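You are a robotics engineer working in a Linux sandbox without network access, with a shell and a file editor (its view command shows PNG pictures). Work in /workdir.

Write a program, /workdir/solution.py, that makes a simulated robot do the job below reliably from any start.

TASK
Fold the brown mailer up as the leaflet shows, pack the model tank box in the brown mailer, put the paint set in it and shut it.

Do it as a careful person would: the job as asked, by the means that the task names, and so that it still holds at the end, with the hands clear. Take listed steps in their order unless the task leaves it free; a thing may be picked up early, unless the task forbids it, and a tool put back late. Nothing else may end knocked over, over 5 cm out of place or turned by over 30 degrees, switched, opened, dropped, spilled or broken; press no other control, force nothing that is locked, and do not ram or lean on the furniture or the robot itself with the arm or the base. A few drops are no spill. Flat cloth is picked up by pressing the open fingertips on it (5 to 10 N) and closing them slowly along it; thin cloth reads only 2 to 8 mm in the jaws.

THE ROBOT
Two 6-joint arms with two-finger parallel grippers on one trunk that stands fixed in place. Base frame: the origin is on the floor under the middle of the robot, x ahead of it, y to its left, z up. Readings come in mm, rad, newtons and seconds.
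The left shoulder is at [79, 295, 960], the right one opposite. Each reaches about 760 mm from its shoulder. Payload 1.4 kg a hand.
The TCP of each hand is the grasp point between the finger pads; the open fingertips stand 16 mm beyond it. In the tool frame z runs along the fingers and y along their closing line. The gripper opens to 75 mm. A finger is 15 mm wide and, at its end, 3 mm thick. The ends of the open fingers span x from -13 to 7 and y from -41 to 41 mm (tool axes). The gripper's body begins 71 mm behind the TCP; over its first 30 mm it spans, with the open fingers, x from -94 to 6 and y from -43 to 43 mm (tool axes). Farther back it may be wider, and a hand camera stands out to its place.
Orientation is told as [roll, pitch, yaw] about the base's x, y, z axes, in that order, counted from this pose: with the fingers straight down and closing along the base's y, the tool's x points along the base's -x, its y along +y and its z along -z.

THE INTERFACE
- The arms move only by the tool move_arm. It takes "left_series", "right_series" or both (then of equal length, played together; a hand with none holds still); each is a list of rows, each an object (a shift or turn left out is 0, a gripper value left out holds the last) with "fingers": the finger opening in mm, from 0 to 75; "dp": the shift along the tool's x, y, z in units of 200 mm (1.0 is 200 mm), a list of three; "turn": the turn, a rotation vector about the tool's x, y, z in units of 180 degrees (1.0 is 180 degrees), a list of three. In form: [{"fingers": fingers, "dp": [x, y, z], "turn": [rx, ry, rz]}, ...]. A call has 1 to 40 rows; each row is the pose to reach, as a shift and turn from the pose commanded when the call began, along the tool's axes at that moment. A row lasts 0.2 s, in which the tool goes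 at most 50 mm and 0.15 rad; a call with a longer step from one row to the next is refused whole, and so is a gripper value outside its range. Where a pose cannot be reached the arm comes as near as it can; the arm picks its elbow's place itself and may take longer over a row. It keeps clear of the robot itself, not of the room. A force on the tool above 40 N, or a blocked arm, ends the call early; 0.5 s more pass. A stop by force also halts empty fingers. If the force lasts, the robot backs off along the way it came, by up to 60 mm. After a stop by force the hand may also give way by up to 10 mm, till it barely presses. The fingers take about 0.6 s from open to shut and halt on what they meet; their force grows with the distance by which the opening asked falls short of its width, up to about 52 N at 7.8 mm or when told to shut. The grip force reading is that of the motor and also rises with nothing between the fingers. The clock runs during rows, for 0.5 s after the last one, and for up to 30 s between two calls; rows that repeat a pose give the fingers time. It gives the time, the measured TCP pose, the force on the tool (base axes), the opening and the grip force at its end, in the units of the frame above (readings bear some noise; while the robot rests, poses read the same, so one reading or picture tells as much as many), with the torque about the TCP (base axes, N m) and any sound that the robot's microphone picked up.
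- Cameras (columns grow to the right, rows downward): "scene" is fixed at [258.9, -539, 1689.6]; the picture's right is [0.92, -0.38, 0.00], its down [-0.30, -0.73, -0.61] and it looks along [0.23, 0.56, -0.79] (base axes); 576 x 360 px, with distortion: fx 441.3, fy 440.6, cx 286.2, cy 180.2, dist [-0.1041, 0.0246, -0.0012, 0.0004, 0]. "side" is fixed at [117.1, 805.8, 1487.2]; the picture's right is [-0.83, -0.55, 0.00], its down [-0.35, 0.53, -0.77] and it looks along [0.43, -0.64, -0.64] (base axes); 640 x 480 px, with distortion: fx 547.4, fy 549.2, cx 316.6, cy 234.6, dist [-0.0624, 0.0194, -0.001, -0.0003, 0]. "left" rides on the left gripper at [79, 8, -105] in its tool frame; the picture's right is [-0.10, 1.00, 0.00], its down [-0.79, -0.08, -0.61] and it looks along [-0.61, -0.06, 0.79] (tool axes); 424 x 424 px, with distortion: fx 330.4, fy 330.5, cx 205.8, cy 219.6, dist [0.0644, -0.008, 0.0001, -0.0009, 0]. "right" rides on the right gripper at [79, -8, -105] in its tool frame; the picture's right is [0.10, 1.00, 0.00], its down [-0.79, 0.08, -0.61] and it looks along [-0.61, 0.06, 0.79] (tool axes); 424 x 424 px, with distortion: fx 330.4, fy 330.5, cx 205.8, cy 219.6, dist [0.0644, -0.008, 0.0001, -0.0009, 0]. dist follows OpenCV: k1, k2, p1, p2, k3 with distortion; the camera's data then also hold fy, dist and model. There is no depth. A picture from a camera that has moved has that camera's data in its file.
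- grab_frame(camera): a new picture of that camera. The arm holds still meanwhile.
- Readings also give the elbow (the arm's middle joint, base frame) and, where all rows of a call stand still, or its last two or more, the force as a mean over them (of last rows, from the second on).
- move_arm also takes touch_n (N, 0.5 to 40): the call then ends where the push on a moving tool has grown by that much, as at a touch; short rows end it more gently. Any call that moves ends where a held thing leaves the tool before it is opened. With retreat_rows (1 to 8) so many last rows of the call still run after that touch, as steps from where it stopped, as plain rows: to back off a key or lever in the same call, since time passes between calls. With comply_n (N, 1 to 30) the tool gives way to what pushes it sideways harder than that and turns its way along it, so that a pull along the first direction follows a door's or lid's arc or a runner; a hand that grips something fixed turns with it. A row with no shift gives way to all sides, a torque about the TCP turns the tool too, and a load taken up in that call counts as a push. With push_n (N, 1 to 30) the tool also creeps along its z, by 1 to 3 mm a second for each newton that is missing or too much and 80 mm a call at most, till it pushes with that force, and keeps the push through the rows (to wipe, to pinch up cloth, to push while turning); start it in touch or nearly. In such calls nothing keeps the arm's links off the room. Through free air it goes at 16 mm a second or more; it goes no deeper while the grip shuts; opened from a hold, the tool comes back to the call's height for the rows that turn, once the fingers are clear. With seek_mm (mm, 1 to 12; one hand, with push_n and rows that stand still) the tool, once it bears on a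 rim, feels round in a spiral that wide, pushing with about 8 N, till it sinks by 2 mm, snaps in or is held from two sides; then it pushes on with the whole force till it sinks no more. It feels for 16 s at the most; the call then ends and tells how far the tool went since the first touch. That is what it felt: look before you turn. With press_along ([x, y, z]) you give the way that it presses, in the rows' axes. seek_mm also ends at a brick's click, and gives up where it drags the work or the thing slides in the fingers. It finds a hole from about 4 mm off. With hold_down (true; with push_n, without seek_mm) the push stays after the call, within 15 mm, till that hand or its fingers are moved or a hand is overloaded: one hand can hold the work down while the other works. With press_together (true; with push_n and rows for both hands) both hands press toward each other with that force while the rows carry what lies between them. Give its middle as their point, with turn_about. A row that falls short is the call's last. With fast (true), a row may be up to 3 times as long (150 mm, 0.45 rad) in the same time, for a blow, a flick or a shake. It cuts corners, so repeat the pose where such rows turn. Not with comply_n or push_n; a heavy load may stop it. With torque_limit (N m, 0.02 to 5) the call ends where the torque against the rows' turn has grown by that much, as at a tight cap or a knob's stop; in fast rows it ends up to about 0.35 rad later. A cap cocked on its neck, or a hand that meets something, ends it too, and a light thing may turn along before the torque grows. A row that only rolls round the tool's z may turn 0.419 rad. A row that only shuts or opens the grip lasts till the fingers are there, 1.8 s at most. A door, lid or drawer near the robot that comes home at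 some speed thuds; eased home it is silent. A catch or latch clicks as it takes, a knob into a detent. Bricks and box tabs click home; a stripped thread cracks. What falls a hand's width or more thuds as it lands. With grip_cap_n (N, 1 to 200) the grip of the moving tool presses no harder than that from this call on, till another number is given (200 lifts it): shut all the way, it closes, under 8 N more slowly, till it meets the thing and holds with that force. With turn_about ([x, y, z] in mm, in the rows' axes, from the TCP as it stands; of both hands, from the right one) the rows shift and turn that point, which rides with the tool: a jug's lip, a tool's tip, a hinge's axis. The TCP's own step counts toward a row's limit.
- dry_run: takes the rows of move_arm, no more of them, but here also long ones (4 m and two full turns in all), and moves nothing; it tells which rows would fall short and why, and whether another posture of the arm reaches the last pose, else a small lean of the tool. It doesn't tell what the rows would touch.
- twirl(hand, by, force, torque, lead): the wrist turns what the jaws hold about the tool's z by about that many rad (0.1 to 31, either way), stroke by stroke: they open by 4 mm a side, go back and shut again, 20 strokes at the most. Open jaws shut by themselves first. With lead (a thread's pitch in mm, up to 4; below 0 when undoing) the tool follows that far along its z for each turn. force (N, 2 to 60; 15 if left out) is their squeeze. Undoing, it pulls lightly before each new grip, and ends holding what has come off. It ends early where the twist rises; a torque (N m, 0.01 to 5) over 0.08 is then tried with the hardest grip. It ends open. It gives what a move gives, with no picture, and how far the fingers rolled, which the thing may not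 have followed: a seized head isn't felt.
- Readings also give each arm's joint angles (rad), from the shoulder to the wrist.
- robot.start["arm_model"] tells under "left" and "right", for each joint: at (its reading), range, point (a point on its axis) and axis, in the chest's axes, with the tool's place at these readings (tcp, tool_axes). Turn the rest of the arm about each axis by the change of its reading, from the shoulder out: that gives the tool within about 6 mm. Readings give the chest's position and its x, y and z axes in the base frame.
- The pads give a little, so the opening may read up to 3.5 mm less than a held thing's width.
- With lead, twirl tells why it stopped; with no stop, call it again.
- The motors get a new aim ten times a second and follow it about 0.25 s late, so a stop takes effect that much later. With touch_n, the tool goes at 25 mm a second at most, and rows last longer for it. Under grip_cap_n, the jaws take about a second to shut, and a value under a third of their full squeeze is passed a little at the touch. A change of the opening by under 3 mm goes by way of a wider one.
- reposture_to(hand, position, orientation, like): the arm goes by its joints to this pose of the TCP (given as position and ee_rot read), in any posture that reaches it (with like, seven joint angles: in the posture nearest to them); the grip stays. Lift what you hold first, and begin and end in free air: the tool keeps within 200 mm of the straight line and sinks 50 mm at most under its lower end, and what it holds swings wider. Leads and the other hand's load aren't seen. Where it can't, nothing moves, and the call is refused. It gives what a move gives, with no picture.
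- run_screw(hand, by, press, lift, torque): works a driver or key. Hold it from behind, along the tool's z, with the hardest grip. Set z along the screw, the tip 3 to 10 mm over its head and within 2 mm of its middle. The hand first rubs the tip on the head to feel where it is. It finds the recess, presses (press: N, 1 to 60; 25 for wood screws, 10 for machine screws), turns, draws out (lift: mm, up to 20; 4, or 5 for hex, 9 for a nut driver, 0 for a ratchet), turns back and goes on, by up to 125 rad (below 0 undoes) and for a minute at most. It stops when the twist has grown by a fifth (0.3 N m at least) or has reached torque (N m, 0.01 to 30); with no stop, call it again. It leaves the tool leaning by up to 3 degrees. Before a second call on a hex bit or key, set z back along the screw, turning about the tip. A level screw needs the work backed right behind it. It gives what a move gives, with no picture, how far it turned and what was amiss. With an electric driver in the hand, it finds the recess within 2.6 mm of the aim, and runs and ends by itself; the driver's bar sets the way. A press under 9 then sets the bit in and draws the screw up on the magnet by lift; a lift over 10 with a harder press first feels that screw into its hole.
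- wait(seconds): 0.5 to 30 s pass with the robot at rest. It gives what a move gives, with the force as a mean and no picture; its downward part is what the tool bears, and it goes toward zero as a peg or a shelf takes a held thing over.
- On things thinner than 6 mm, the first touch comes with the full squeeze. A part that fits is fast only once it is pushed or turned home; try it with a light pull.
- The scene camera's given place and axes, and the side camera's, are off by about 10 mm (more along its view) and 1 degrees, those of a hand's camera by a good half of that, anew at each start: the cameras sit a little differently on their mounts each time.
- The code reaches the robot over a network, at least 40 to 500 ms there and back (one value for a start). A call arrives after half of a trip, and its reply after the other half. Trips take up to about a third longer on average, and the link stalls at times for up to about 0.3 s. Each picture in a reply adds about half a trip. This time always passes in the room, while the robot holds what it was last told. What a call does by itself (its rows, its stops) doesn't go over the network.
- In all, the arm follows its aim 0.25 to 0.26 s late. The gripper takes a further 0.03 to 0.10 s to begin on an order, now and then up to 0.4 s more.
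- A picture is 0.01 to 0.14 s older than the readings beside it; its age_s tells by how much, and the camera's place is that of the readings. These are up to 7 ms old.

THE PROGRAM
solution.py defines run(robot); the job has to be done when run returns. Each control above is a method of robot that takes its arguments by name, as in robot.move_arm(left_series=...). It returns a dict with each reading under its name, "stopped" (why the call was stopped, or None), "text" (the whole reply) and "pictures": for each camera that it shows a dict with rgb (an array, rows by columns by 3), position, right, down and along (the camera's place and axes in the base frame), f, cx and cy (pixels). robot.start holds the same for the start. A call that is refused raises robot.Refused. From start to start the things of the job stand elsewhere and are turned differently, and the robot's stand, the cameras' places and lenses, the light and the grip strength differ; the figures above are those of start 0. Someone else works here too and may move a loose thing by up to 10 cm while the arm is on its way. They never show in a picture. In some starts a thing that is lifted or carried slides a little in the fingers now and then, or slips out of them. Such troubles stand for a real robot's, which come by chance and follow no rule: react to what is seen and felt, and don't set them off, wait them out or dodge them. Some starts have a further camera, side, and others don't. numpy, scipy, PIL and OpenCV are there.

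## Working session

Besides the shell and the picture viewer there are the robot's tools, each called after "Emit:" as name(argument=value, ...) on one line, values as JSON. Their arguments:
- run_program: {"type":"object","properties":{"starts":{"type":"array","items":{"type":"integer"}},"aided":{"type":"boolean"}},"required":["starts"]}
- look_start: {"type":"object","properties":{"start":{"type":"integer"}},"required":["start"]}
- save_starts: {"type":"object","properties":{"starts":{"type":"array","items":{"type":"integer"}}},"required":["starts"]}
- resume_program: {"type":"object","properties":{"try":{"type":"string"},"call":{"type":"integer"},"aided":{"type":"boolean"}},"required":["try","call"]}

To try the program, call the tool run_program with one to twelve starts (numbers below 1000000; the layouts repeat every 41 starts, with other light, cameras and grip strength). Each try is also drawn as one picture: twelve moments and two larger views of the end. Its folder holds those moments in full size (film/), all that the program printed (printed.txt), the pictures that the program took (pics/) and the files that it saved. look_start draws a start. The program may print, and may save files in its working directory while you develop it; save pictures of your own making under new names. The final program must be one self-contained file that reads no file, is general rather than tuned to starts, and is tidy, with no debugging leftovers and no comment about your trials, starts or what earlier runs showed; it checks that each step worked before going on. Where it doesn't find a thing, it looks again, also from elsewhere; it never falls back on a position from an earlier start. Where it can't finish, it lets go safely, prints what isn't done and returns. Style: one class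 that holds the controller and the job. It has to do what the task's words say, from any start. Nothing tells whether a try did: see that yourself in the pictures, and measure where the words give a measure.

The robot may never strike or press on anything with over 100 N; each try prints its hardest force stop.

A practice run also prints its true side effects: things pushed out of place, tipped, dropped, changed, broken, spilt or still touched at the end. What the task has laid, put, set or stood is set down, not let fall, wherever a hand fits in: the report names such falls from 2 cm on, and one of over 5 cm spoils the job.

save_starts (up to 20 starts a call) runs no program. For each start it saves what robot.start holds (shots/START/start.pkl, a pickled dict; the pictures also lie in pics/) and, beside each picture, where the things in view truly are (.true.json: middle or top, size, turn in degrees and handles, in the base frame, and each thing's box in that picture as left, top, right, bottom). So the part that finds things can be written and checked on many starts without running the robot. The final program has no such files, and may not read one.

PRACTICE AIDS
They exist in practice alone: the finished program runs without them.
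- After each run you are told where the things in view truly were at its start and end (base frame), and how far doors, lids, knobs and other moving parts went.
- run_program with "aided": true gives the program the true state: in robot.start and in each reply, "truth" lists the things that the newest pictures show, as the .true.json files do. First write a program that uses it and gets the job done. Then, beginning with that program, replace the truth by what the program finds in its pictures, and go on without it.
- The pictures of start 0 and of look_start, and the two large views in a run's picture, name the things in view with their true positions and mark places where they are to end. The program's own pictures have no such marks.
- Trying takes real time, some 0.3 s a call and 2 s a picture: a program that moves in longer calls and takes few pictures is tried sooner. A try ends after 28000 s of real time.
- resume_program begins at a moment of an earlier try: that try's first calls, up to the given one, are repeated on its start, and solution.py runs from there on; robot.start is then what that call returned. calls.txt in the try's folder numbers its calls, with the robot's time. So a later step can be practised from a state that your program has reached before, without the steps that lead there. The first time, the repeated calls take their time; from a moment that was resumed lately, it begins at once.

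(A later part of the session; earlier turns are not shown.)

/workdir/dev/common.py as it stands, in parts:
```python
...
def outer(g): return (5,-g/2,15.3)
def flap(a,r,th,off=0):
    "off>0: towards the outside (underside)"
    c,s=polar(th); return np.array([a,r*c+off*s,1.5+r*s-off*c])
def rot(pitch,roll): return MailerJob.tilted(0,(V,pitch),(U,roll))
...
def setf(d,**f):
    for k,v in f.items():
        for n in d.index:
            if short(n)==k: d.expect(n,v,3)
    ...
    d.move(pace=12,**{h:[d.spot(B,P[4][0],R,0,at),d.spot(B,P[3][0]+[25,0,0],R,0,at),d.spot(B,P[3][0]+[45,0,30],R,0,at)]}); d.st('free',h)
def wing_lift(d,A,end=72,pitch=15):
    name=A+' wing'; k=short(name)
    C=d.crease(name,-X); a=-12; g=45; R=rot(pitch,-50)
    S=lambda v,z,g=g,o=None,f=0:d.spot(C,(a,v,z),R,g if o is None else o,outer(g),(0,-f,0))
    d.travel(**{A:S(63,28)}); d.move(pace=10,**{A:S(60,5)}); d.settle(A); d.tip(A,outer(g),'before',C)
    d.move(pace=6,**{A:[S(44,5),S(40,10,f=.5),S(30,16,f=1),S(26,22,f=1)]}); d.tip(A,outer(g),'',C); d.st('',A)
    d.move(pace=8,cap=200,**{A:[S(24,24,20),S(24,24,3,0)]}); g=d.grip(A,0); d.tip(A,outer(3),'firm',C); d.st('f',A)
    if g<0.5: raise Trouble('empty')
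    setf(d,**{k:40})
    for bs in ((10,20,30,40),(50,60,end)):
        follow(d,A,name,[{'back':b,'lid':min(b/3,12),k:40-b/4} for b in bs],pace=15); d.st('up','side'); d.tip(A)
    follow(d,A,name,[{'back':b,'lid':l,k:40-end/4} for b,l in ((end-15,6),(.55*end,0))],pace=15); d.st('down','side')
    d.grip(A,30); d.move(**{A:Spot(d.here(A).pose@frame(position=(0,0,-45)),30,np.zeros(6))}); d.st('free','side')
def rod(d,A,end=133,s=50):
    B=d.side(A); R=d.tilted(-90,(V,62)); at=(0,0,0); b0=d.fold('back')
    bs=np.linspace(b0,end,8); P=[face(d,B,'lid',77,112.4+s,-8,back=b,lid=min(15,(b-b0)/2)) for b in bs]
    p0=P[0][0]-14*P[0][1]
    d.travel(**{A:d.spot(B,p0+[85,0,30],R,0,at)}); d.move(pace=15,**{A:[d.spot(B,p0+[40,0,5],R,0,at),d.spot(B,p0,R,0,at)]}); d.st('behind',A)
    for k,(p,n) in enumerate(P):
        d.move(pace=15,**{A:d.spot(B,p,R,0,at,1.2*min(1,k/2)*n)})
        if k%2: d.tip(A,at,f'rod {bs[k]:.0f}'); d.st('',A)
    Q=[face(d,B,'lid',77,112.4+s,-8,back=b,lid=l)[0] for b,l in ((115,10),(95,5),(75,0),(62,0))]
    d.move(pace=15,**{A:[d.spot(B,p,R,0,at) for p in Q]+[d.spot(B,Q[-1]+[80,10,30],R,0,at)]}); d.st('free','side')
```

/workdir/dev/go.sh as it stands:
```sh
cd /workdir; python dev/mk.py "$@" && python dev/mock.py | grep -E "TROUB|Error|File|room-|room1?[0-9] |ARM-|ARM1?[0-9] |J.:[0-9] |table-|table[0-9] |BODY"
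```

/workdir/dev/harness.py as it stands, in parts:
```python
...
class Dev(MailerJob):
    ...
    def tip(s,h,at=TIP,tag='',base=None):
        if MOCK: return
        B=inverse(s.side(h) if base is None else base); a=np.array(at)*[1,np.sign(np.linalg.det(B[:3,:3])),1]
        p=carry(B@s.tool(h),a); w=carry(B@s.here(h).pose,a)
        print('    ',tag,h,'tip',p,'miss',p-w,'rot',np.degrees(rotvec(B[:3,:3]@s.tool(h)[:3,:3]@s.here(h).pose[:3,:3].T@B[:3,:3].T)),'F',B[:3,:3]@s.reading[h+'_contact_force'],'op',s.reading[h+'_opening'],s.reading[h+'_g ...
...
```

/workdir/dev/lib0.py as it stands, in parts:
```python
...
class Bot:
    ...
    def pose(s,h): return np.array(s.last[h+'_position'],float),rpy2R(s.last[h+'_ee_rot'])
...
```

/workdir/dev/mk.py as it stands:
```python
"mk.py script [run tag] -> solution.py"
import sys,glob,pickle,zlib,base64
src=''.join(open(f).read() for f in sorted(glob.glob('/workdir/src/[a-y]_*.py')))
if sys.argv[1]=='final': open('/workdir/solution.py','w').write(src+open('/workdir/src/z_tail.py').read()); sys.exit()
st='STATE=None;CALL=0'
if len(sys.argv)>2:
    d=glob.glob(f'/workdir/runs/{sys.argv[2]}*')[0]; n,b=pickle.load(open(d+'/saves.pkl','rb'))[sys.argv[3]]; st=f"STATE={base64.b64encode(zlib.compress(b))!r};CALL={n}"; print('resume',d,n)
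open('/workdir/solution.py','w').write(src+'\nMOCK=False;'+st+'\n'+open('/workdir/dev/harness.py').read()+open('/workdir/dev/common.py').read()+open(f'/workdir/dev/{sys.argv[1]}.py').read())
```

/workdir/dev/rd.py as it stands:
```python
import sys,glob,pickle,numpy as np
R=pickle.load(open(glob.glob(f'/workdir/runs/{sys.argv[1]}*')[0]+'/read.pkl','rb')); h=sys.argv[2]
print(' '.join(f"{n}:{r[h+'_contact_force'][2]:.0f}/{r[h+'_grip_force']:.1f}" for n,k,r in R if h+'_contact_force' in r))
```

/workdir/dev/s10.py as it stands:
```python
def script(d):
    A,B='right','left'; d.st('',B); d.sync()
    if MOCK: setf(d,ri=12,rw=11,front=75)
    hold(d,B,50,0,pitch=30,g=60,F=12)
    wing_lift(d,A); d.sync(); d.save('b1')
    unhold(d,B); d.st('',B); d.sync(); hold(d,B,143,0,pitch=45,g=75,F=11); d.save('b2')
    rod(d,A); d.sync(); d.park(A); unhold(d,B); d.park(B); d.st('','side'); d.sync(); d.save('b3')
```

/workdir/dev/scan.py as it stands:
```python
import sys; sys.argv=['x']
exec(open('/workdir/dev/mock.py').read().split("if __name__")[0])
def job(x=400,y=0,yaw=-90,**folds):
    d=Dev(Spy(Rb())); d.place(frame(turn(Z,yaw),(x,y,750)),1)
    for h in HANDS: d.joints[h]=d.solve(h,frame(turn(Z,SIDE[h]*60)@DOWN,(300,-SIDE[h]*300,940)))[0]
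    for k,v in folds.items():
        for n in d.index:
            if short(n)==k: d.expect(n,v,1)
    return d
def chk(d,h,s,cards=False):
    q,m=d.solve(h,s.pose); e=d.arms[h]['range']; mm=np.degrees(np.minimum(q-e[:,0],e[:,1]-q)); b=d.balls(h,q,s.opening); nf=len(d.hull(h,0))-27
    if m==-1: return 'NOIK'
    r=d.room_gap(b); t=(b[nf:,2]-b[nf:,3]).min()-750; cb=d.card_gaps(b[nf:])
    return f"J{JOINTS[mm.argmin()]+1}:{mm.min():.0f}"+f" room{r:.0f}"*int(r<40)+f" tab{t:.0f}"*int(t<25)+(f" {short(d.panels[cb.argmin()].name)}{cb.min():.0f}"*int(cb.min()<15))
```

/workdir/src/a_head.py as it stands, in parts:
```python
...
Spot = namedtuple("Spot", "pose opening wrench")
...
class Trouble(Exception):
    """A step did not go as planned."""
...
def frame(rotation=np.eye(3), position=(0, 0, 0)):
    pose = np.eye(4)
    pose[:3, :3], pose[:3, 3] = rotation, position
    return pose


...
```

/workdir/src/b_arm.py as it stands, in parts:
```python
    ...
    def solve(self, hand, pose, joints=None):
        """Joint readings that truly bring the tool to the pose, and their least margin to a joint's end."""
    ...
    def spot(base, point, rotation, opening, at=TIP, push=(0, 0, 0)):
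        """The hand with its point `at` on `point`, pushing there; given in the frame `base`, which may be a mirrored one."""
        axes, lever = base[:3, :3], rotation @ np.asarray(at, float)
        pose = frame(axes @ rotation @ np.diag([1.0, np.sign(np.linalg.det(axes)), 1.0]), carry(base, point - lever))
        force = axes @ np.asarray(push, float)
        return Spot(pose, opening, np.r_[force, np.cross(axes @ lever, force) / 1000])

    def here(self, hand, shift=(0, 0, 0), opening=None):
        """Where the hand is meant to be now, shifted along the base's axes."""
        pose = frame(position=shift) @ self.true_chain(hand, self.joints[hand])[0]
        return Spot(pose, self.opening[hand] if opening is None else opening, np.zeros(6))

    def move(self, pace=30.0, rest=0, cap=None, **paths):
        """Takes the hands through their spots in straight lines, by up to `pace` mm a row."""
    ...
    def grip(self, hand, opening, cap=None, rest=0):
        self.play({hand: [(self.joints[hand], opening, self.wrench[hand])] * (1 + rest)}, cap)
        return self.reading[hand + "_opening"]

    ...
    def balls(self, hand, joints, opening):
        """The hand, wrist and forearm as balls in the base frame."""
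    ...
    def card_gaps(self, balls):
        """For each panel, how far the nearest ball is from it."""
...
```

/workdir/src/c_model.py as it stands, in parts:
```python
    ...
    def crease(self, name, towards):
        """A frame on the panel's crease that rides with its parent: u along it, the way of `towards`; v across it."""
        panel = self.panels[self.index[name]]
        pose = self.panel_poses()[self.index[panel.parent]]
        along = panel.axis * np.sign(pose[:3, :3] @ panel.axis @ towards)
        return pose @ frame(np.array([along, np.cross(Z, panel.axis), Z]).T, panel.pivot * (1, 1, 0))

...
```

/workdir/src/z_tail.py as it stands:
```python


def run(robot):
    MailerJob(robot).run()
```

```bash
cd /workdir; cat > /tmp/a.py <<'E'
exec(open('/workdir/dev/scan.py').read())
for x,y,h in ((400,-14,'right'),(400,60,'right'),(400,-150,'right'),(400,120,'left')):
  print(x,y,h)
  for b,l,w,ps in((0,0,40,(15,0,-10,-20)),(30,5,40,(0,-15,-30,-45)),(60,5,40,(-15,-30,-45,-55)),(75,5,40,(-15,-30,-45,-55)),(75,5,25,(-15,-30,-45,-55)),(75,5,55,(-15,-30,-45,-55)),(90,5,45,(-15,-30,-45,-55))):
    d=job(x,y,front=75,back=b,lid=l,rw=w,lw=w,ri=12,li=12); C=d.crease(h+' wing',-X if b<60 else -Z)
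    out=[]
    for p in ps:
        s=d.spot(C,flap(-12,33,w,1.5),rot(p,w-90),3,outer(3)); q=d.solve(h,s.pose)[0]; g=d.card_gaps(d.balls(h,q,3))
        out.append(f"{p}: {chk(d,h,s)} lid{min(g[3],g[4]):.0f}")
    print('  ',b,w,out)
E
python /tmp/a.py
```

```text
400 -14 right
   0 40 ['15: J6:42 lid31', '0: NOIK lid32', '-10: NOIK lid35', '-20: NOIK lid45']
   30 40 ['0: J6:41 lid31', '-15: J6:42 lid29', '-30: NOIK lid35', '-45: NOIK lid59']
   60 40 ['-15: J6:47 lid29', '-30: J6:52 lid27', '-45: J5:40 lid25', '-55: J5:21 lid17']
   75 40 ['-15: J4:36 lid29', '-30: J4:51 lid27', '-45: J6:63 lid25', '-55: J5:51 lid17']
   75 25 ['-15: J6:31 lid29', '-30: J6:41 lid27', '-45: J6:52 lid25', '-55: J5:42 lid19']
   75 55 ['-15: J4:31 lid29', '-30: J4:46 lid27', '-45: J4:64 lid25', '-55: J5:55 lid15']
   90 45 ['-15: J5:14 lid29', '-30: J4:28 lid27', '-45: J4:42 lid25', '-55: J4:54 lid17']
400 60 right
   0 40 ['15: J6:46 lid31', '0: NOIK lid34', '-10: NOIK lid41', '-20: NOIK lid51']
   30 40 ['0: J6:48 lid31', '-15: J6:45 lid29', '-30: NOIK lid40', '-45: NOIK lid70']
   60 40 ['-15: J6:55 lid29', '-30: J6:57 lid27', '-45: J5:41 lid25', '-55: J5:18 lid17']
   75 40 ['-15: J4:41 lid29', '-30: J4:56 lid27', '-45: J5:68 lid25', '-55: J5:51 lid17']
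   75 25 ['-15: J6:41 lid29', '-30: J6:48 lid27', '-45: J6:57 lid25', '-55: J5:44 lid19']
   75 55 ['-15: J4:38 lid29', '-30: J4:53 lid27', '-45: J5:71 lid25', '-55: J5:53 lid15']
   90 45 ['-15: J5:16 lid29', '-30: J4:35 lid27', '-45: J4:50 lid25', '-55: J4:63 lid17']
400 -150 right
   0 40 ['15: J6:37 lid31', '0: NOIK lid26', '-10: NOIK lid26', '-20: NOIK lid40']
   30 40 ['0: J6:33 lid31', '-15: J5:23 lid29', '-30: NOIK lid35', '-45: NOIK lid48']
   60 40 ['-15: J6:33 lid29', '-30: J6:44 lid27', '-45: J5:29 lid25', '-55: J5:15 lid17']
   75 40 ['-15: J6:29 lid29', '-30: J6:41 lid27', '-45: J6:54 lid25', '-55: J5:43 lid17']
   75 25 ['-15: J6:18 lid29', '-30: J6:32 lid27', '-45: J5:38 lid25', '-55: J5:31 lid19']
   75 55 ['-15: J4:29 lid29', '-30: J4:44 lid27', '-45: J4:60 lid25', '-55: J5:52 lid15']
   90 45 ['-15: J4:18 lid29', '-30: J4:28 lid27', '-45: J4:40 lid25', '-55: J4:48 lid17']
400 120 left
   0 40 ['15: J6:38 lid31', '0: NOIK lid28', '-10: NOIK lid25', '-20: NOIK lid41']
   30 40 ['0: J6:34 lid31', '-15: J5:30 lid29', '-30: NOIK lid34', '-45: NOIK lid49']
   60 40 ['-15: J6:36 lid29', '-30: J6:45 lid27', '-45: J5:32 lid25', '-55: J5:17 lid17']
   75 40 ['-15: J6:33 lid29', '-30: J6:44 lid27', '-45: J6:56 lid25', '-55: J5:46 lid17']
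   75 25 ['-15: J6:20 lid29', '-30: J6:34 lid27', '-45: J5:43 lid25', '-55: J5:34 lid19']
   75 55 ['-15: J4:28 lid29', '-30: J4:43 lid27', '-45: J4:60 lid25', '-55: J5:53 lid15']
   90 45 ['-15: J4:16 lid29', '-30: J4:26 lid27', '-45: J4:39 lid25', '-55: J4:48 lid17']
```

```bash
cd /workdir; python - <<'E'
s=open('dev/common.py').read()
a=s.index("    d.move(pace=8,cap=200,**{A:[S(24,24,20)"); b=s.index("def rod(")
s=s[:a]+'''    d.move(pace=8,cap=14,**{A:[S(24,24,20),S(24,24,3,0)]}); g=d.grip(A,0); d.tip(A,outer(3),'firm',C); d.st('f',A)
    if g<0.5: raise Trouble('empty')
    def W(b,l,e=33,o=0):
        setf(d,back=b,lid=l,**{k:42}); return d.spot(d.crease(name,-X-Z),flap(a,e,42,1.5),rot(pitch-.65*b,-48),o,outer(3))
    for bs in ((10,20,30,40),(50,60,70,end)):
        d.move(pace=15,**{A:[W(b,min(b/4,6)) for b in bs]}); d.st('up','side'); d.tip(A)
    d.move(pace=15,**{A:[W(end-15,3),W(.55*end,0)]}); d.st('down','side')
    d.grip(A,30); d.move(**{A:Spot(d.here(A).pose@frame(position=(0,0,-45)),30,np.zeros(6))}); d.st('free','side')
'''+s[b:]
s=s.replace("def wing_lift(d,A,end=72,pitch=15)","def wing_lift(d,A,end=85,pitch=20)")
open('dev/common.py','w').write(s)
E
python dev/mk.py s10 040 f3; python dev/mock.py
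```

```text
resume /workdir/runs/040_start6 203
hold:815 l n9 J5:27    fing  
land:204 l n5 J7:58    fing base:-1 
land:206 l n3 J7:58    fing base:-1 
wing_lift:830 r n14 J5:24    fing  
wing_lift:830 r n3 J6:44    fing  
wing_lift:831 r n9 J6:44    fing rw:-4 
wing_lift:832 r n4 J6:45    fing  
wing_lift:832 r n1 J6:45    fing  
wing_lift:837 r n8 J6:46    fing rw:-2 
wing_lift:837 r n9 J4:37    fing rw:-2 
wing_lift:838 r n7 J4:41    fing rw:-2 
wing_lift:839 r n1 J6:47    fing  
wing_lift:839 r n2 J6:45    fing  
== checkpoint b1 call 203
leave:211 l n5 J5:57    fing base:-1 
hold:815 l n9 J7:37    fing  
land:204 l n5 J7:37   bodytable6 fing lo:-1,lt:1,li:4 
land:206 l n3 J7:37   bodytable6 fing lo:-1,lt:1,li:4 
== checkpoint b2 call 203
rod:844 r n12 J6:24    fing  
rod:844 r n7 J6:24    fing  
rod:846 r n1 J6:26    fing lid:-1,rw:-1 
rod:846 r n2 J6:26    fing rw:-7,lid:-2 
rod:846 r n2 J6:26    fing rw:-6 
rod:846 r n2 J6:27    fing rw:-5 
rod:846 r n2 J6:27    fing  
rod:846 r n2 J6:27    fing  
rod:846 r n2 J6:28    fing  
rod:846 r n2 J6:28    fing  
rod:849 r n17 J6:24    fing rw:-8,lid:3 
script:856 r n10 J5:19    fing  
leave:211 l n5 J7:37   bodytable6 fing lo:-1,lt:1,li:4 
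script:856 l n8 J5:22    fing  
== checkpoint b3 call 203
```

```bash
cd /workdir; sed -i 's/hold(d,B,143,0,pitch=45,g=75,F=11)/hold(d,B,156,0,pitch=39,g=75,F=11)/' dev/s10.py; sh dev/go.sh s10 040 f3
```

```text
resume /workdir/runs/040_start6 203
```

Emit:
resume_program(try="040_start6", call=203, aided=true)

```text
start 6: the program ran to its end; ended at 354 s after 50 calls; force stops 0; side effects: none; picture: runs/045_start6/film.png
truly, at the start (base frame, mm): brown mailer middle [359.0, -21.0, 751.0], turned -83.0 degrees; model tank box middle [369.0, 354.0, 760.0], turned -59.0 degrees; brown mailer inside top [363.0, -20.0, 753.0], turned -83.0 degrees; paint set middle [631.0, -86.0, 758.0], turned -169.0 degrees; brown mailer left wall top middle [342.0, 131.0, 751.0], turned to -0.0 degrees (shut 90.0, open 0.0); brown mailer right front ear middle [292.0, -137.0, 751.0], turned to -0.0 degrees (shut 90.0, open 0.0); brown mailer left inner wall middle [338.0, 164.0, 751.0], turned to -0.0 degrees (shut 90.0, open 0.0); brown mailer left outer wall middle [346.0, 97.0, 751.0], turned to 0.0 degrees (shut 90.0, open 0.0); brown mailer right outer wall middle [373.0, -139.0, 751.0], turned to 0.0 degrees (shut 90.0, open 0.0); brown mailer left front ear middle [267.0, 77.0, 751.0], turned to -0.0 degrees (shut 90.0, open 0.0); brown mailer front wall middle [278.0, -30.0, 751.0], turned to 0.0 degrees (shut 90.0, open 0.0); brown mailer right wall top middle [377.0, -173.0, 751.0], turned to -0.0 degrees (shut 90.0, open 0.0); brown mailer right inner wall middle [381.0, -206.0, 751.0], turned to -0.0 degrees (shut 90.0, open 0.0); brown mailer left back ear middle [427.0, 95.0, 751.0], turned to 0.0 degrees (shut 90.0, open 0.0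); brown mailer right back ear middle [452.0, -119.0, 751.0], turned to 0.0 degrees (shut 90.0, open 0.0); brown mailer back wall middle [441.0, -12.0, 751.0], turned to -0.0 degrees (shut 90.0, open 0.0)
truly, at the end (base frame, mm): brown mailer middle [379.0, -13.0, 752.0], turned -106.0 degrees; model tank box middle [369.0, 354.0, 760.0], turned -59.0 degrees; brown mailer inside top [383.0, -14.0, 753.0], turned -106.0 degrees; paint set middle [661.0, -134.0, 758.0], turned -155.0 degrees; brown mailer right inner wall middle [327.0, -191.0, 758.0], turned to 12.2 degrees (shut 90.0, open 0.0); brown mailer right wall top middle [336.0, -160.0, 752.0], turned to -0.7 degrees (shut 90.0, open 0.0); brown mailer right lid wing middle [447.0, -135.0, 852.0], turned to 22.8 degrees (shut 90.0, open 0.0); brown mailer left front ear middle [352.0, 107.0, 780.0], turned to 0.1 degrees (shut 90.0, open 0.0); brown mailer right front ear middle [292.0, -99.0, 780.0], turned to -0.8 degrees (shut 90.0, open 0.0); brown mailer left inner wall middle [431.0, 165.0, 753.0], turned to 4.6 degrees (shut 90.0, open 0.0); brown mailer right back ear middle [412.0, -135.0, 777.0], turned to 0.2 degrees (shut 90.0, open 0.0); brown mailer right outer wall middle [345.0, -127.0, 752.0], turned to 0.1 degrees (shut 90.0, open 0.0); brown mailer left wall top middle [422.0, 134.0, 752.0], turned to -1.4 degrees (shut 90.0, open 0.0); brown mailer left outer wall middle [412.0, 101.0, 752.0], turned to 0.1 degrees (shut 90.0, open 0.0); mailer leaflet middle [587.0, 417.0, 883.0], turned -94.0 degrees; brown mailer left back ear middle [473.0, 72.0, 776.0], turned to -1.0 degrees (shut 90.0, open 0.0)
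truly, parts that move: brown mailer left wall top turns from 90 (shut) to 0 (open) degrees: -0 at the start, -2.1 to 0.6 on the way, -1.4 at the end; brown mailer right front ear turns from 90 (shut) to 0 (open) degrees: -0 at the start, -0.9 to -0 on the way, -0.8 at the end; brown mailer left inner wall turns from 90 (shut) to 0 (open) degrees: -0 at the start, -0 to 5.4 on the way, 4.6 at the end; brown mailer left outer wall turns from 90 (shut) to 0 (open) degrees: 0 at the start, 0 to 2.7 on the way, 0.1 at the end; brown mailer right outer wall turns from 90 (shut) to 0 (open) degrees: 0 at the start, -0.1 to 0.2 on the way, 0.1 at the end; brown mailer left front ear turns from 90 (shut) to 0 (open) degrees: -0 at the start, -0 to 0.1 on the way, 0.1 at the end; brown mailer front wall turns from 90 (shut) to 0 (open) degrees: 0 at the start, 0 to 75.4 on the way, 75.1 at the end; brown mailer right wall top turns from 90 (shut) to 0 (open) degrees: -0 at the start, -0.7 to -0 on the way, -0.7 at the end
miss [ 1.   4.3 -6.9] rot [ 0.9 -0.6 -0.5] F [-0.1  1.7 -2. ] op 45.2 1.0
[215 t303]  ([404.0, -13.0, 751.0], -97.0, 0) front=75.3 li=5.4 lw=11.3 rw=26.1
     firm right tip [-10.5  25.   21.8] miss [ 1.5  1.  -2.2] rot [-0.2  0.1  0.4] F [-1.8  0.6 -0.1] op 2.2 40.8
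[218 t306] f ([403.0, -13.0, 751.0], -97.0, 0) front=75.3 li=5.4 lw=11.3 rw=38.9
[220 t308] up ([402.0, -14.0, 752.0], -98.0, 0) front=75.3 back=33.6 lid=7.9 li=5.4 lw=11.3 rw=42.8
      right tip [102.9 125.9  94.7] miss [ 1.7 -1.5 -7.3] rot [-1.2 -0.5 -1. ] F [-0.4  3.2 -2.9] op 2.9 15.0
[222 t312] up ([399.0, -14.0, 756.0], -99.0, 3) front=75.3 back=71.8 lid=8.0 lo=2.7 li=5.4 lw=11.3 rw=45.1
      right tip [101.6  42.4 129.4] miss [2.1 6.8 4. ] rot [ 0.   1.4 -2.2] F [-0.9  5.  -1.3] op 4.2 16.9
[224 t314] down ([400.0, -14.0, 751.0], -99.0, 0) front=75.3 back=39.2 lid=5.5 tuck=-1.2 lo=0.9 li=5.4 lw=11.3 rw=42.5
[227 t316] free ([400.0, -14.0, 751.0], -99.0, 0) front=75.3 back=30.3 lo=0.9 li=5.4 lw=11.3 rfe=-0.8 rw=22.3
== checkpoint b1 call 227
[229 t318]  ([400.0, -14.0, 752.0], -99.0, 0) front=75.3 back=30.3 lo=0.9 li=5.4 lw=11.3 rfe=-0.8 rw=22.3
     hold left tip [157.1  -0.    2.7] miss [ 1.1 -0.  -1.4] rot [ 0.1 -0.2 -0. ] F [ 0.7  1.9 11.2] op 75.0 0.0
== checkpoint b2 call 232
[235 t330] behind ([400.0, -14.0, 752.0], -99.0, 0) back=30.6 tuck=-1.2 li=5.4 lw=11.3 rw=24.5
     rod 45 right tip [ 77.1 132.1  75.4] miss [ 0.1 -0.6 -2.9] rot [-0.2 -0.1 -0.1] F [-0.   6.6 -2.3] op 0.0 0.1
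[238 t332]  ([400.0, -14.0, 762.0], -99.0, 5) back=40.8 lid=0.8 tuck=-1.2 lo=2.0 li=5.4 lw=11.3 rw=28.3
     rod 74 right tip [ 78.8  81.2 107.6] miss [ 1.8  3.2 -2.4] rot [ 1.  -0.4 -0.5] F [ 0.6  5.7 -1.3] op 0.0 0.0
[241 t335]  ([397.0, -13.0, 770.0], -100.0, 8) back=67.9 lid=1.4 lo=2.4 li=5.4 lw=11.3 rw=24.0
     rod 104 right tip [ 85.8  38.7 110.1] miss [ 8.8 17.2  1. ] rot [ 3.2 -0.7 -2.4] F [ 4.2  5.7 -0.2] op 0.0 0.1
[244 t337]  ([384.0, -14.0, 767.0], -105.0, 7) back=85.6 lid=1.3 lo=2.7 li=3.9 lw=-13.4 rw=23.5
     rod 133 right tip [ 77.3 -22.3  78. ] miss [ 0.3  5.1 -2.6] rot [ 0.9 -0.6 -0.8] F [0.6 2.5 0.9] op 0.0 0.0
[247 t339]  ([378.0, -12.0, 752.0], -107.0, 0) back=126.2 lid=2.4 lbe=-1.0 lt=-2.1 li=2.0 lw=-8.0 rfe=-0.8 rw=22.8
[249 t344] free ([378.0, -13.0, 752.0], -107.0, 0) front=75.1 back=59.6 lid=1.1 tuck=-1.1 lbe=-1.0 lt=-2.0 li=2.0 lw=-8.0 rw=22.8
[253 t353]  ([379.0, -13.0, 752.0], -106.0, 0) lbe=-1.0 lt=-1.4 li=4.6 rfe=-0.8 ri=12.2 rw=22.8
== checkpoint b3 call 253
real s 128
```

```bash
cd /workdir; cat runs/045*/printed.txt | cut -c1-200 | head -24;  python dev/rd.py 045 left
```

```text
resync left [ 0.5 -1.2  0.6]
resync right [ 1.8  0.9 -1.7]
[206 t287]  ([404.0, -13.0, 752.0], -97.0, 0) front=75.4 li=5.4 rfe=-0.9 ri=12.2
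     hold left tip [50.7 -2.7  2.4] miss [ 0.7 -2.7 -1.6] rot [-0.3 -0.3 -0.1] F [-0.2  2.1 10.9] op 60.0 0.1
     before right tip [-11.5  59.4   4.9] miss [ 0.5 -0.6 -0.2] rot [ 0.  -0.2 -0. ] F [ 2.9  1.2 -0.3] op 44.8 0.0
      right tip [-11.   30.3  15.1] miss [ 1.   4.3 -6.9] rot [ 0.9 -0.6 -0.5] F [-0.1  1.7 -2. ] op 45.2 1.0
[215 t303]  ([404.0, -13.0, 751.0], -97.0, 0) front=75.3 li=5.4 lw=11.3 rw=26.1
     firm right tip [-10.5  25.   21.8] miss [ 1.5  1.  -2.2] rot [-0.2  0.1  0.4] F [-1.8  0.6 -0.1] op 2.2 40.8
[218 t306] f ([403.0, -13.0, 751.0], -97.0, 0) front=75.3 li=5.4 lw=11.3 rw=38.9
[220 t308] up ([402.0, -14.0, 752.0], -98.0, 0) front=75.3 back=33.6 lid=7.9 li=5.4 lw=11.3 rw=42.8
      right tip [102.9 125.9  94.7] miss [ 1.7 -1.5 -7.3] rot [-1.2 -0.5 -1. ] F [-0.4  3.2 -2.9] op 2.9 15.0
[222 t312] up ([399.0, -14.0, 756.0], -99.0, 3) front=75.3 back=71.8 lid=8.0 lo=2.7 li=5.4 lw=11.3 rw=45.1
      right tip [101.6  42.4 129.4] miss [2.1 6.8 4. ] rot [ 0.   1.4 -2.2] F [-0.9  5.  -1.3] op 4.2 16.9
[224 t314] down ([400.0, -14.0, 751.0], -99.0, 0) front=75.3 back=39.2 lid=5.5 tuck=-1.2 lo=0.9 li=5.4 lw=11.3 rw=42.5
[227 t316] free ([400.0, -14.0, 751.0], -99.0, 0) front=75.3 back=30.3 lo=0.9 li=5.4 lw=11.3 rfe=-0.8 rw=22.3
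== checkpoint b1 call 227
[229 t318]  ([400.0, -14.0, 752.0], -99.0, 0) front=75.3 back=30.3 lo=0.9 li=5.4 lw=11.3 rfe=-0.8 rw=22.3
     hold left tip [157.1  -0.    2.7] miss [ 1.1 -0.  -1.4] rot [ 0.1 -0.2 -0. ] F [ 0.7  1.9 11.2] op 75.0 0.0
== checkpoint b2 call 232
[235 t330] behind ([400.0, -14.0, 752.0], -99.0, 0) back=30.6 tuck=-1.2 li=5.4 lw=11.3 rw=24.5
     rod 45 right tip [ 77.1 132.1  75.4] miss [ 0.1 -0.6 -2.9] rot [-0.2 -0.1 -0.1] F [-0.   6.6 -2.3] op 0.0 0.1
[238 t332]  ([400.0, -14.0, 762.0], -99.0, 5) back=40.8 lid=0.8 tuck=-1.2 lo=2.0 li=5.4 lw=11.3 rw=28.3
     rod 74 right tip [ 78.8  81.2 107.6] miss [ 1.8  3.2 -2.4] rot [ 1.  -0.4 -0.5] F [ 0.6  5.7 -1.3] op 0.0 0.0
[241 t335]  ([397.0, -13.0, 770.0], -100.0, 8) back=67.9 lid=1.4 lo=2.4 li=5.4 lw=11.3 rw=24.0
204:1/0.1 205:1/0.1 207:0/0.1 208:4/0.0 209:11/0.1 210:11/0.2 211:10/0.0 212:10/0.0 213:11/0.1 214:11/0.1 216:11/0.0 217:10/0.2 219:12/0.1 221:12/0.1 223:10/0.0 225:10/0.0 226:11/0.1 228:-2/0.1 230:2/0.0 231:4/0.0 232:11/0.0 233:10/0.1 234:10/0.0 236:11/0.0 237:10/0.1 239:12/0.1 240:10/0.1 242:9/0.0 243:11/0.0 245:11/0.0 246:10/0.0 248:11/0.0 250:11/0.0 251:-2/0.1 252:1/0.1
```

```bash
cd /workdir
cat > /tmp/a.py <<'E'
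exec(open('/workdir/dev/scan.py').read())
for x,y,h in ((400,0,'right'),(400,-150,'right'),(400,120,'left')):
  print(x,y,h)
  for b in (100,115,132):
   for w in (10,25,42,60):
    d=job(x,y,front=55,back=b,lid=3,rw=w,lw=w,ri=12,li=12); C=d.crease(h+' wing',-X if b<60 else -Z)
    out=[]
    for p in (-35,-45,-55,-65):
        s=d.spot(C,flap(-12,33,w,1.5),rot(p,w-90),3,outer(3)); q=d.solve(h,s.pose)[0]; g=d.card_gaps(d.balls(h,q,3))
        out.append(f"{p}: {chk(d,h,s)} lid{min(g[3],g[4]):.0f}")
    print('  ',b,w,out)
E
python /tmp/a.py
```

```text
400 0 right
   100 10 ['-35: J6:41 lid27', '-45: J4:50 lid25', '-55: J4:56 lid20', '-65: J5:62 lid5']
   100 25 ['-35: J4:32 lid27', '-45: J4:40 lid25', '-55: J4:48 lid19', '-65: J4:58 lid2']
   100 42 ['-35: J4:23 lid27', '-45: J4:32 lid25', '-55: J4:43 lid17', '-65: J4:54 lid-0']
   100 60 ['-35: J4:20 lid27', '-45: J4:30 lid25', '-55: J4:41 lid14', '-65: J4:53 lid-2']
   115 10 ['-35: J4:24 lid27', '-45: J4:28 lid25', '-55: J4:33 lid20', '-65: J4:39 lid5']
   115 25 ['-35: J4:14 lid27', '-45: J4:19 lid25', '-55: J4:26 lid19', '-65: J4:35 lid3']
   115 42 ['-35: J5:5 room18 lid27', '-45: J4:14 room29 lid25', '-55: J4:22 lid17', '-65: J4:32 lid-0']
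   115 60 ['-35: J5:-8 room-3 tab21 lid27', '-45: J4:13 room8 lid25', '-55: J4:22 room34 lid14', '-65: J4:32 lid-2']
   132 10 ['-35: J4:6 room17 lid27', '-45: J4:8 room7 lid25', '-55: J4:11 room9 lid20', '-65: J4:18 room17 lid5']
   132 25 ['-35: J5:-32 room-11 tab22 lid27', '-45: J5:-7 room-8 lid25', '-55: J4:8 room-11 lid19', '-65: J4:15 room1 lid3']
   132 42 ['-35: J5:-56 room-49 tab-10 lid27', '-45: J5:-31 room-22 tab9 lid25', '-55: J5:1 room-24 lid17', '-65: J4:14 room-14 lid-0']
   132 60 ['-35: J5:-63 room-54 tab-36 lid27', '-45: J5:-39 room-37 tab-16 lid25', '-55: J5:-6 room-34 tab5 lid14', '-65: J4:15 room-26 lid-2']
400 -150 right
   100 10 ['-35: J7:21 lid27', '-45: J7:29 lid25', '-55: J7:35 lid20', '-65: J7:41 lid5']
   100 25 ['-35: J6:32 lid27', '-45: J4:41 lid25', '-55: J4:45 lid19', '-65: J4:50 lid3']
   100 42 ['-35: J4:22 lid27', '-45: J4:28 lid25', '-55: J4:36 lid17', '-65: J4:44 lid-0']
   100 60 ['-35: J4:11 lid27', '-45: J4:20 lid25', '-55: J4:30 lid14', '-65: J4:40 lid-2']
   115 10 ['-35: J7:16 lid27', '-45: J7:27 lid25', '-55: J4:30 lid20', '-65: J4:31 lid5']
   115 25 ['-35: J4:18 room36 lid27', '-45: J4:19 lid25', '-55: J4:21 lid19', '-65: J4:25 lid3']
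   115 42 ['-35: J4:3 room9 lid27', '-45: J4:6 room22 lid25', '-55: J4:12 lid17', '-65: J4:20 lid-0']
   115 60 ['-35: J5:-28 room-7 tab21 lid27', '-45: J4:-1 room2 lid25', '-55: J4:6 room29 lid14', '-65: J4:16 lid-2']
   132 10 ['-35: J7:9 room-1 lid27', '-45: J4:9 room-1 lid25', '-55: J4:5 room5 lid20', '-65: J4:5 room13 lid5']
   132 25 ['-35: J5:-6 room-14 tab22 lid27', '-45: J4:-2 room-23 lid25', '-55: J4:-3 room-20 lid19', '-65: J4:-0 room-4 lid3']
   132 42 ['-35: J5:-72 room-48 tab-10 lid27', '-45: J5:-56 room-28 tab9 lid25', '-55: J5:-23 room-32 lid17', '-65: J4:-5 room-20 lid-0']
   132 60 ['-35: J5:-95 room-54 tab-36 lid27', '-45: J5:-85 room-37 tab-16 lid25', '-55: J5:-58 room-35 tab5 lid14', '-65: J4:-7 room-32 lid-2']
400 120 left
   100 10 ['-35: J7:30 lid27', '-45: J7:37 lid25', '-55: J7:42 lid20', '-65: J7:46 lid5']
   100 25 ['-35: J4:35 lid27', '-45: J4:39 lid25', '-55: J4:44 lid19', '-65: J4:50 lid3']
   100 42 ['-35: J4:20 lid27', '-45: J4:27 lid25', '-55: J4:36 lid17', '-65: J4:45 lid-0']
   100 60 ['-35: J4:11 lid27', '-45: J4:20 lid25', '-55: J4:30 lid14', '-65: J4:41 lid-2']
   115 10 ['-35: J6:28 lid27', '-45: J4:29 lid25', '-55: J4:29 lid20', '-65: J4:31 lid5']
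   115 25 ['-35: J4:14 room36 lid27', '-45: J4:16 lid25', '-55: J4:20 lid19', '-65: J4:25 lid3']
   115 42 ['-35: J4:1 room11 lid27', '-45: J4:6 room23 lid25', '-55: J4:12 lid17', '-65: J4:20 lid-0']
   115 60 ['-35: J5:-29 room-6 tab21 lid27', '-45: J4:-1 room3 lid25', '-55: J4:8 room29 lid14', '-65: J4:17 lid-2']
   132 10 ['-35: J4:9 room-4 lid27', '-45: J4:5 room-3 lid25', '-55: J4:4 room4 lid20', '-65: J4:5 room12 lid5']
   132 25 ['-35: J5:-24 room-7 tab22 lid27', '-45: J5:-6 room-18 lid25', '-55: J4:-3 room-19 lid19', '-65: J4:1 room-4 lid3']
   132 42 ['-35: J5:-76 room-49 tab-10 lid27', '-45: J5:-60 room-26 tab9 lid25', '-55: J5:-24 room-30 lid17', '-65: J4:-3 room-19 lid-0']
   132 60 ['-35: J5:-93 room-54 tab-36 lid20', '-45: J5:-81 room-37 tab-16 lid25', '-55: J5:-50 room-35 tab5 lid14', '-65: J4:-4 room-31 lid-2']
```

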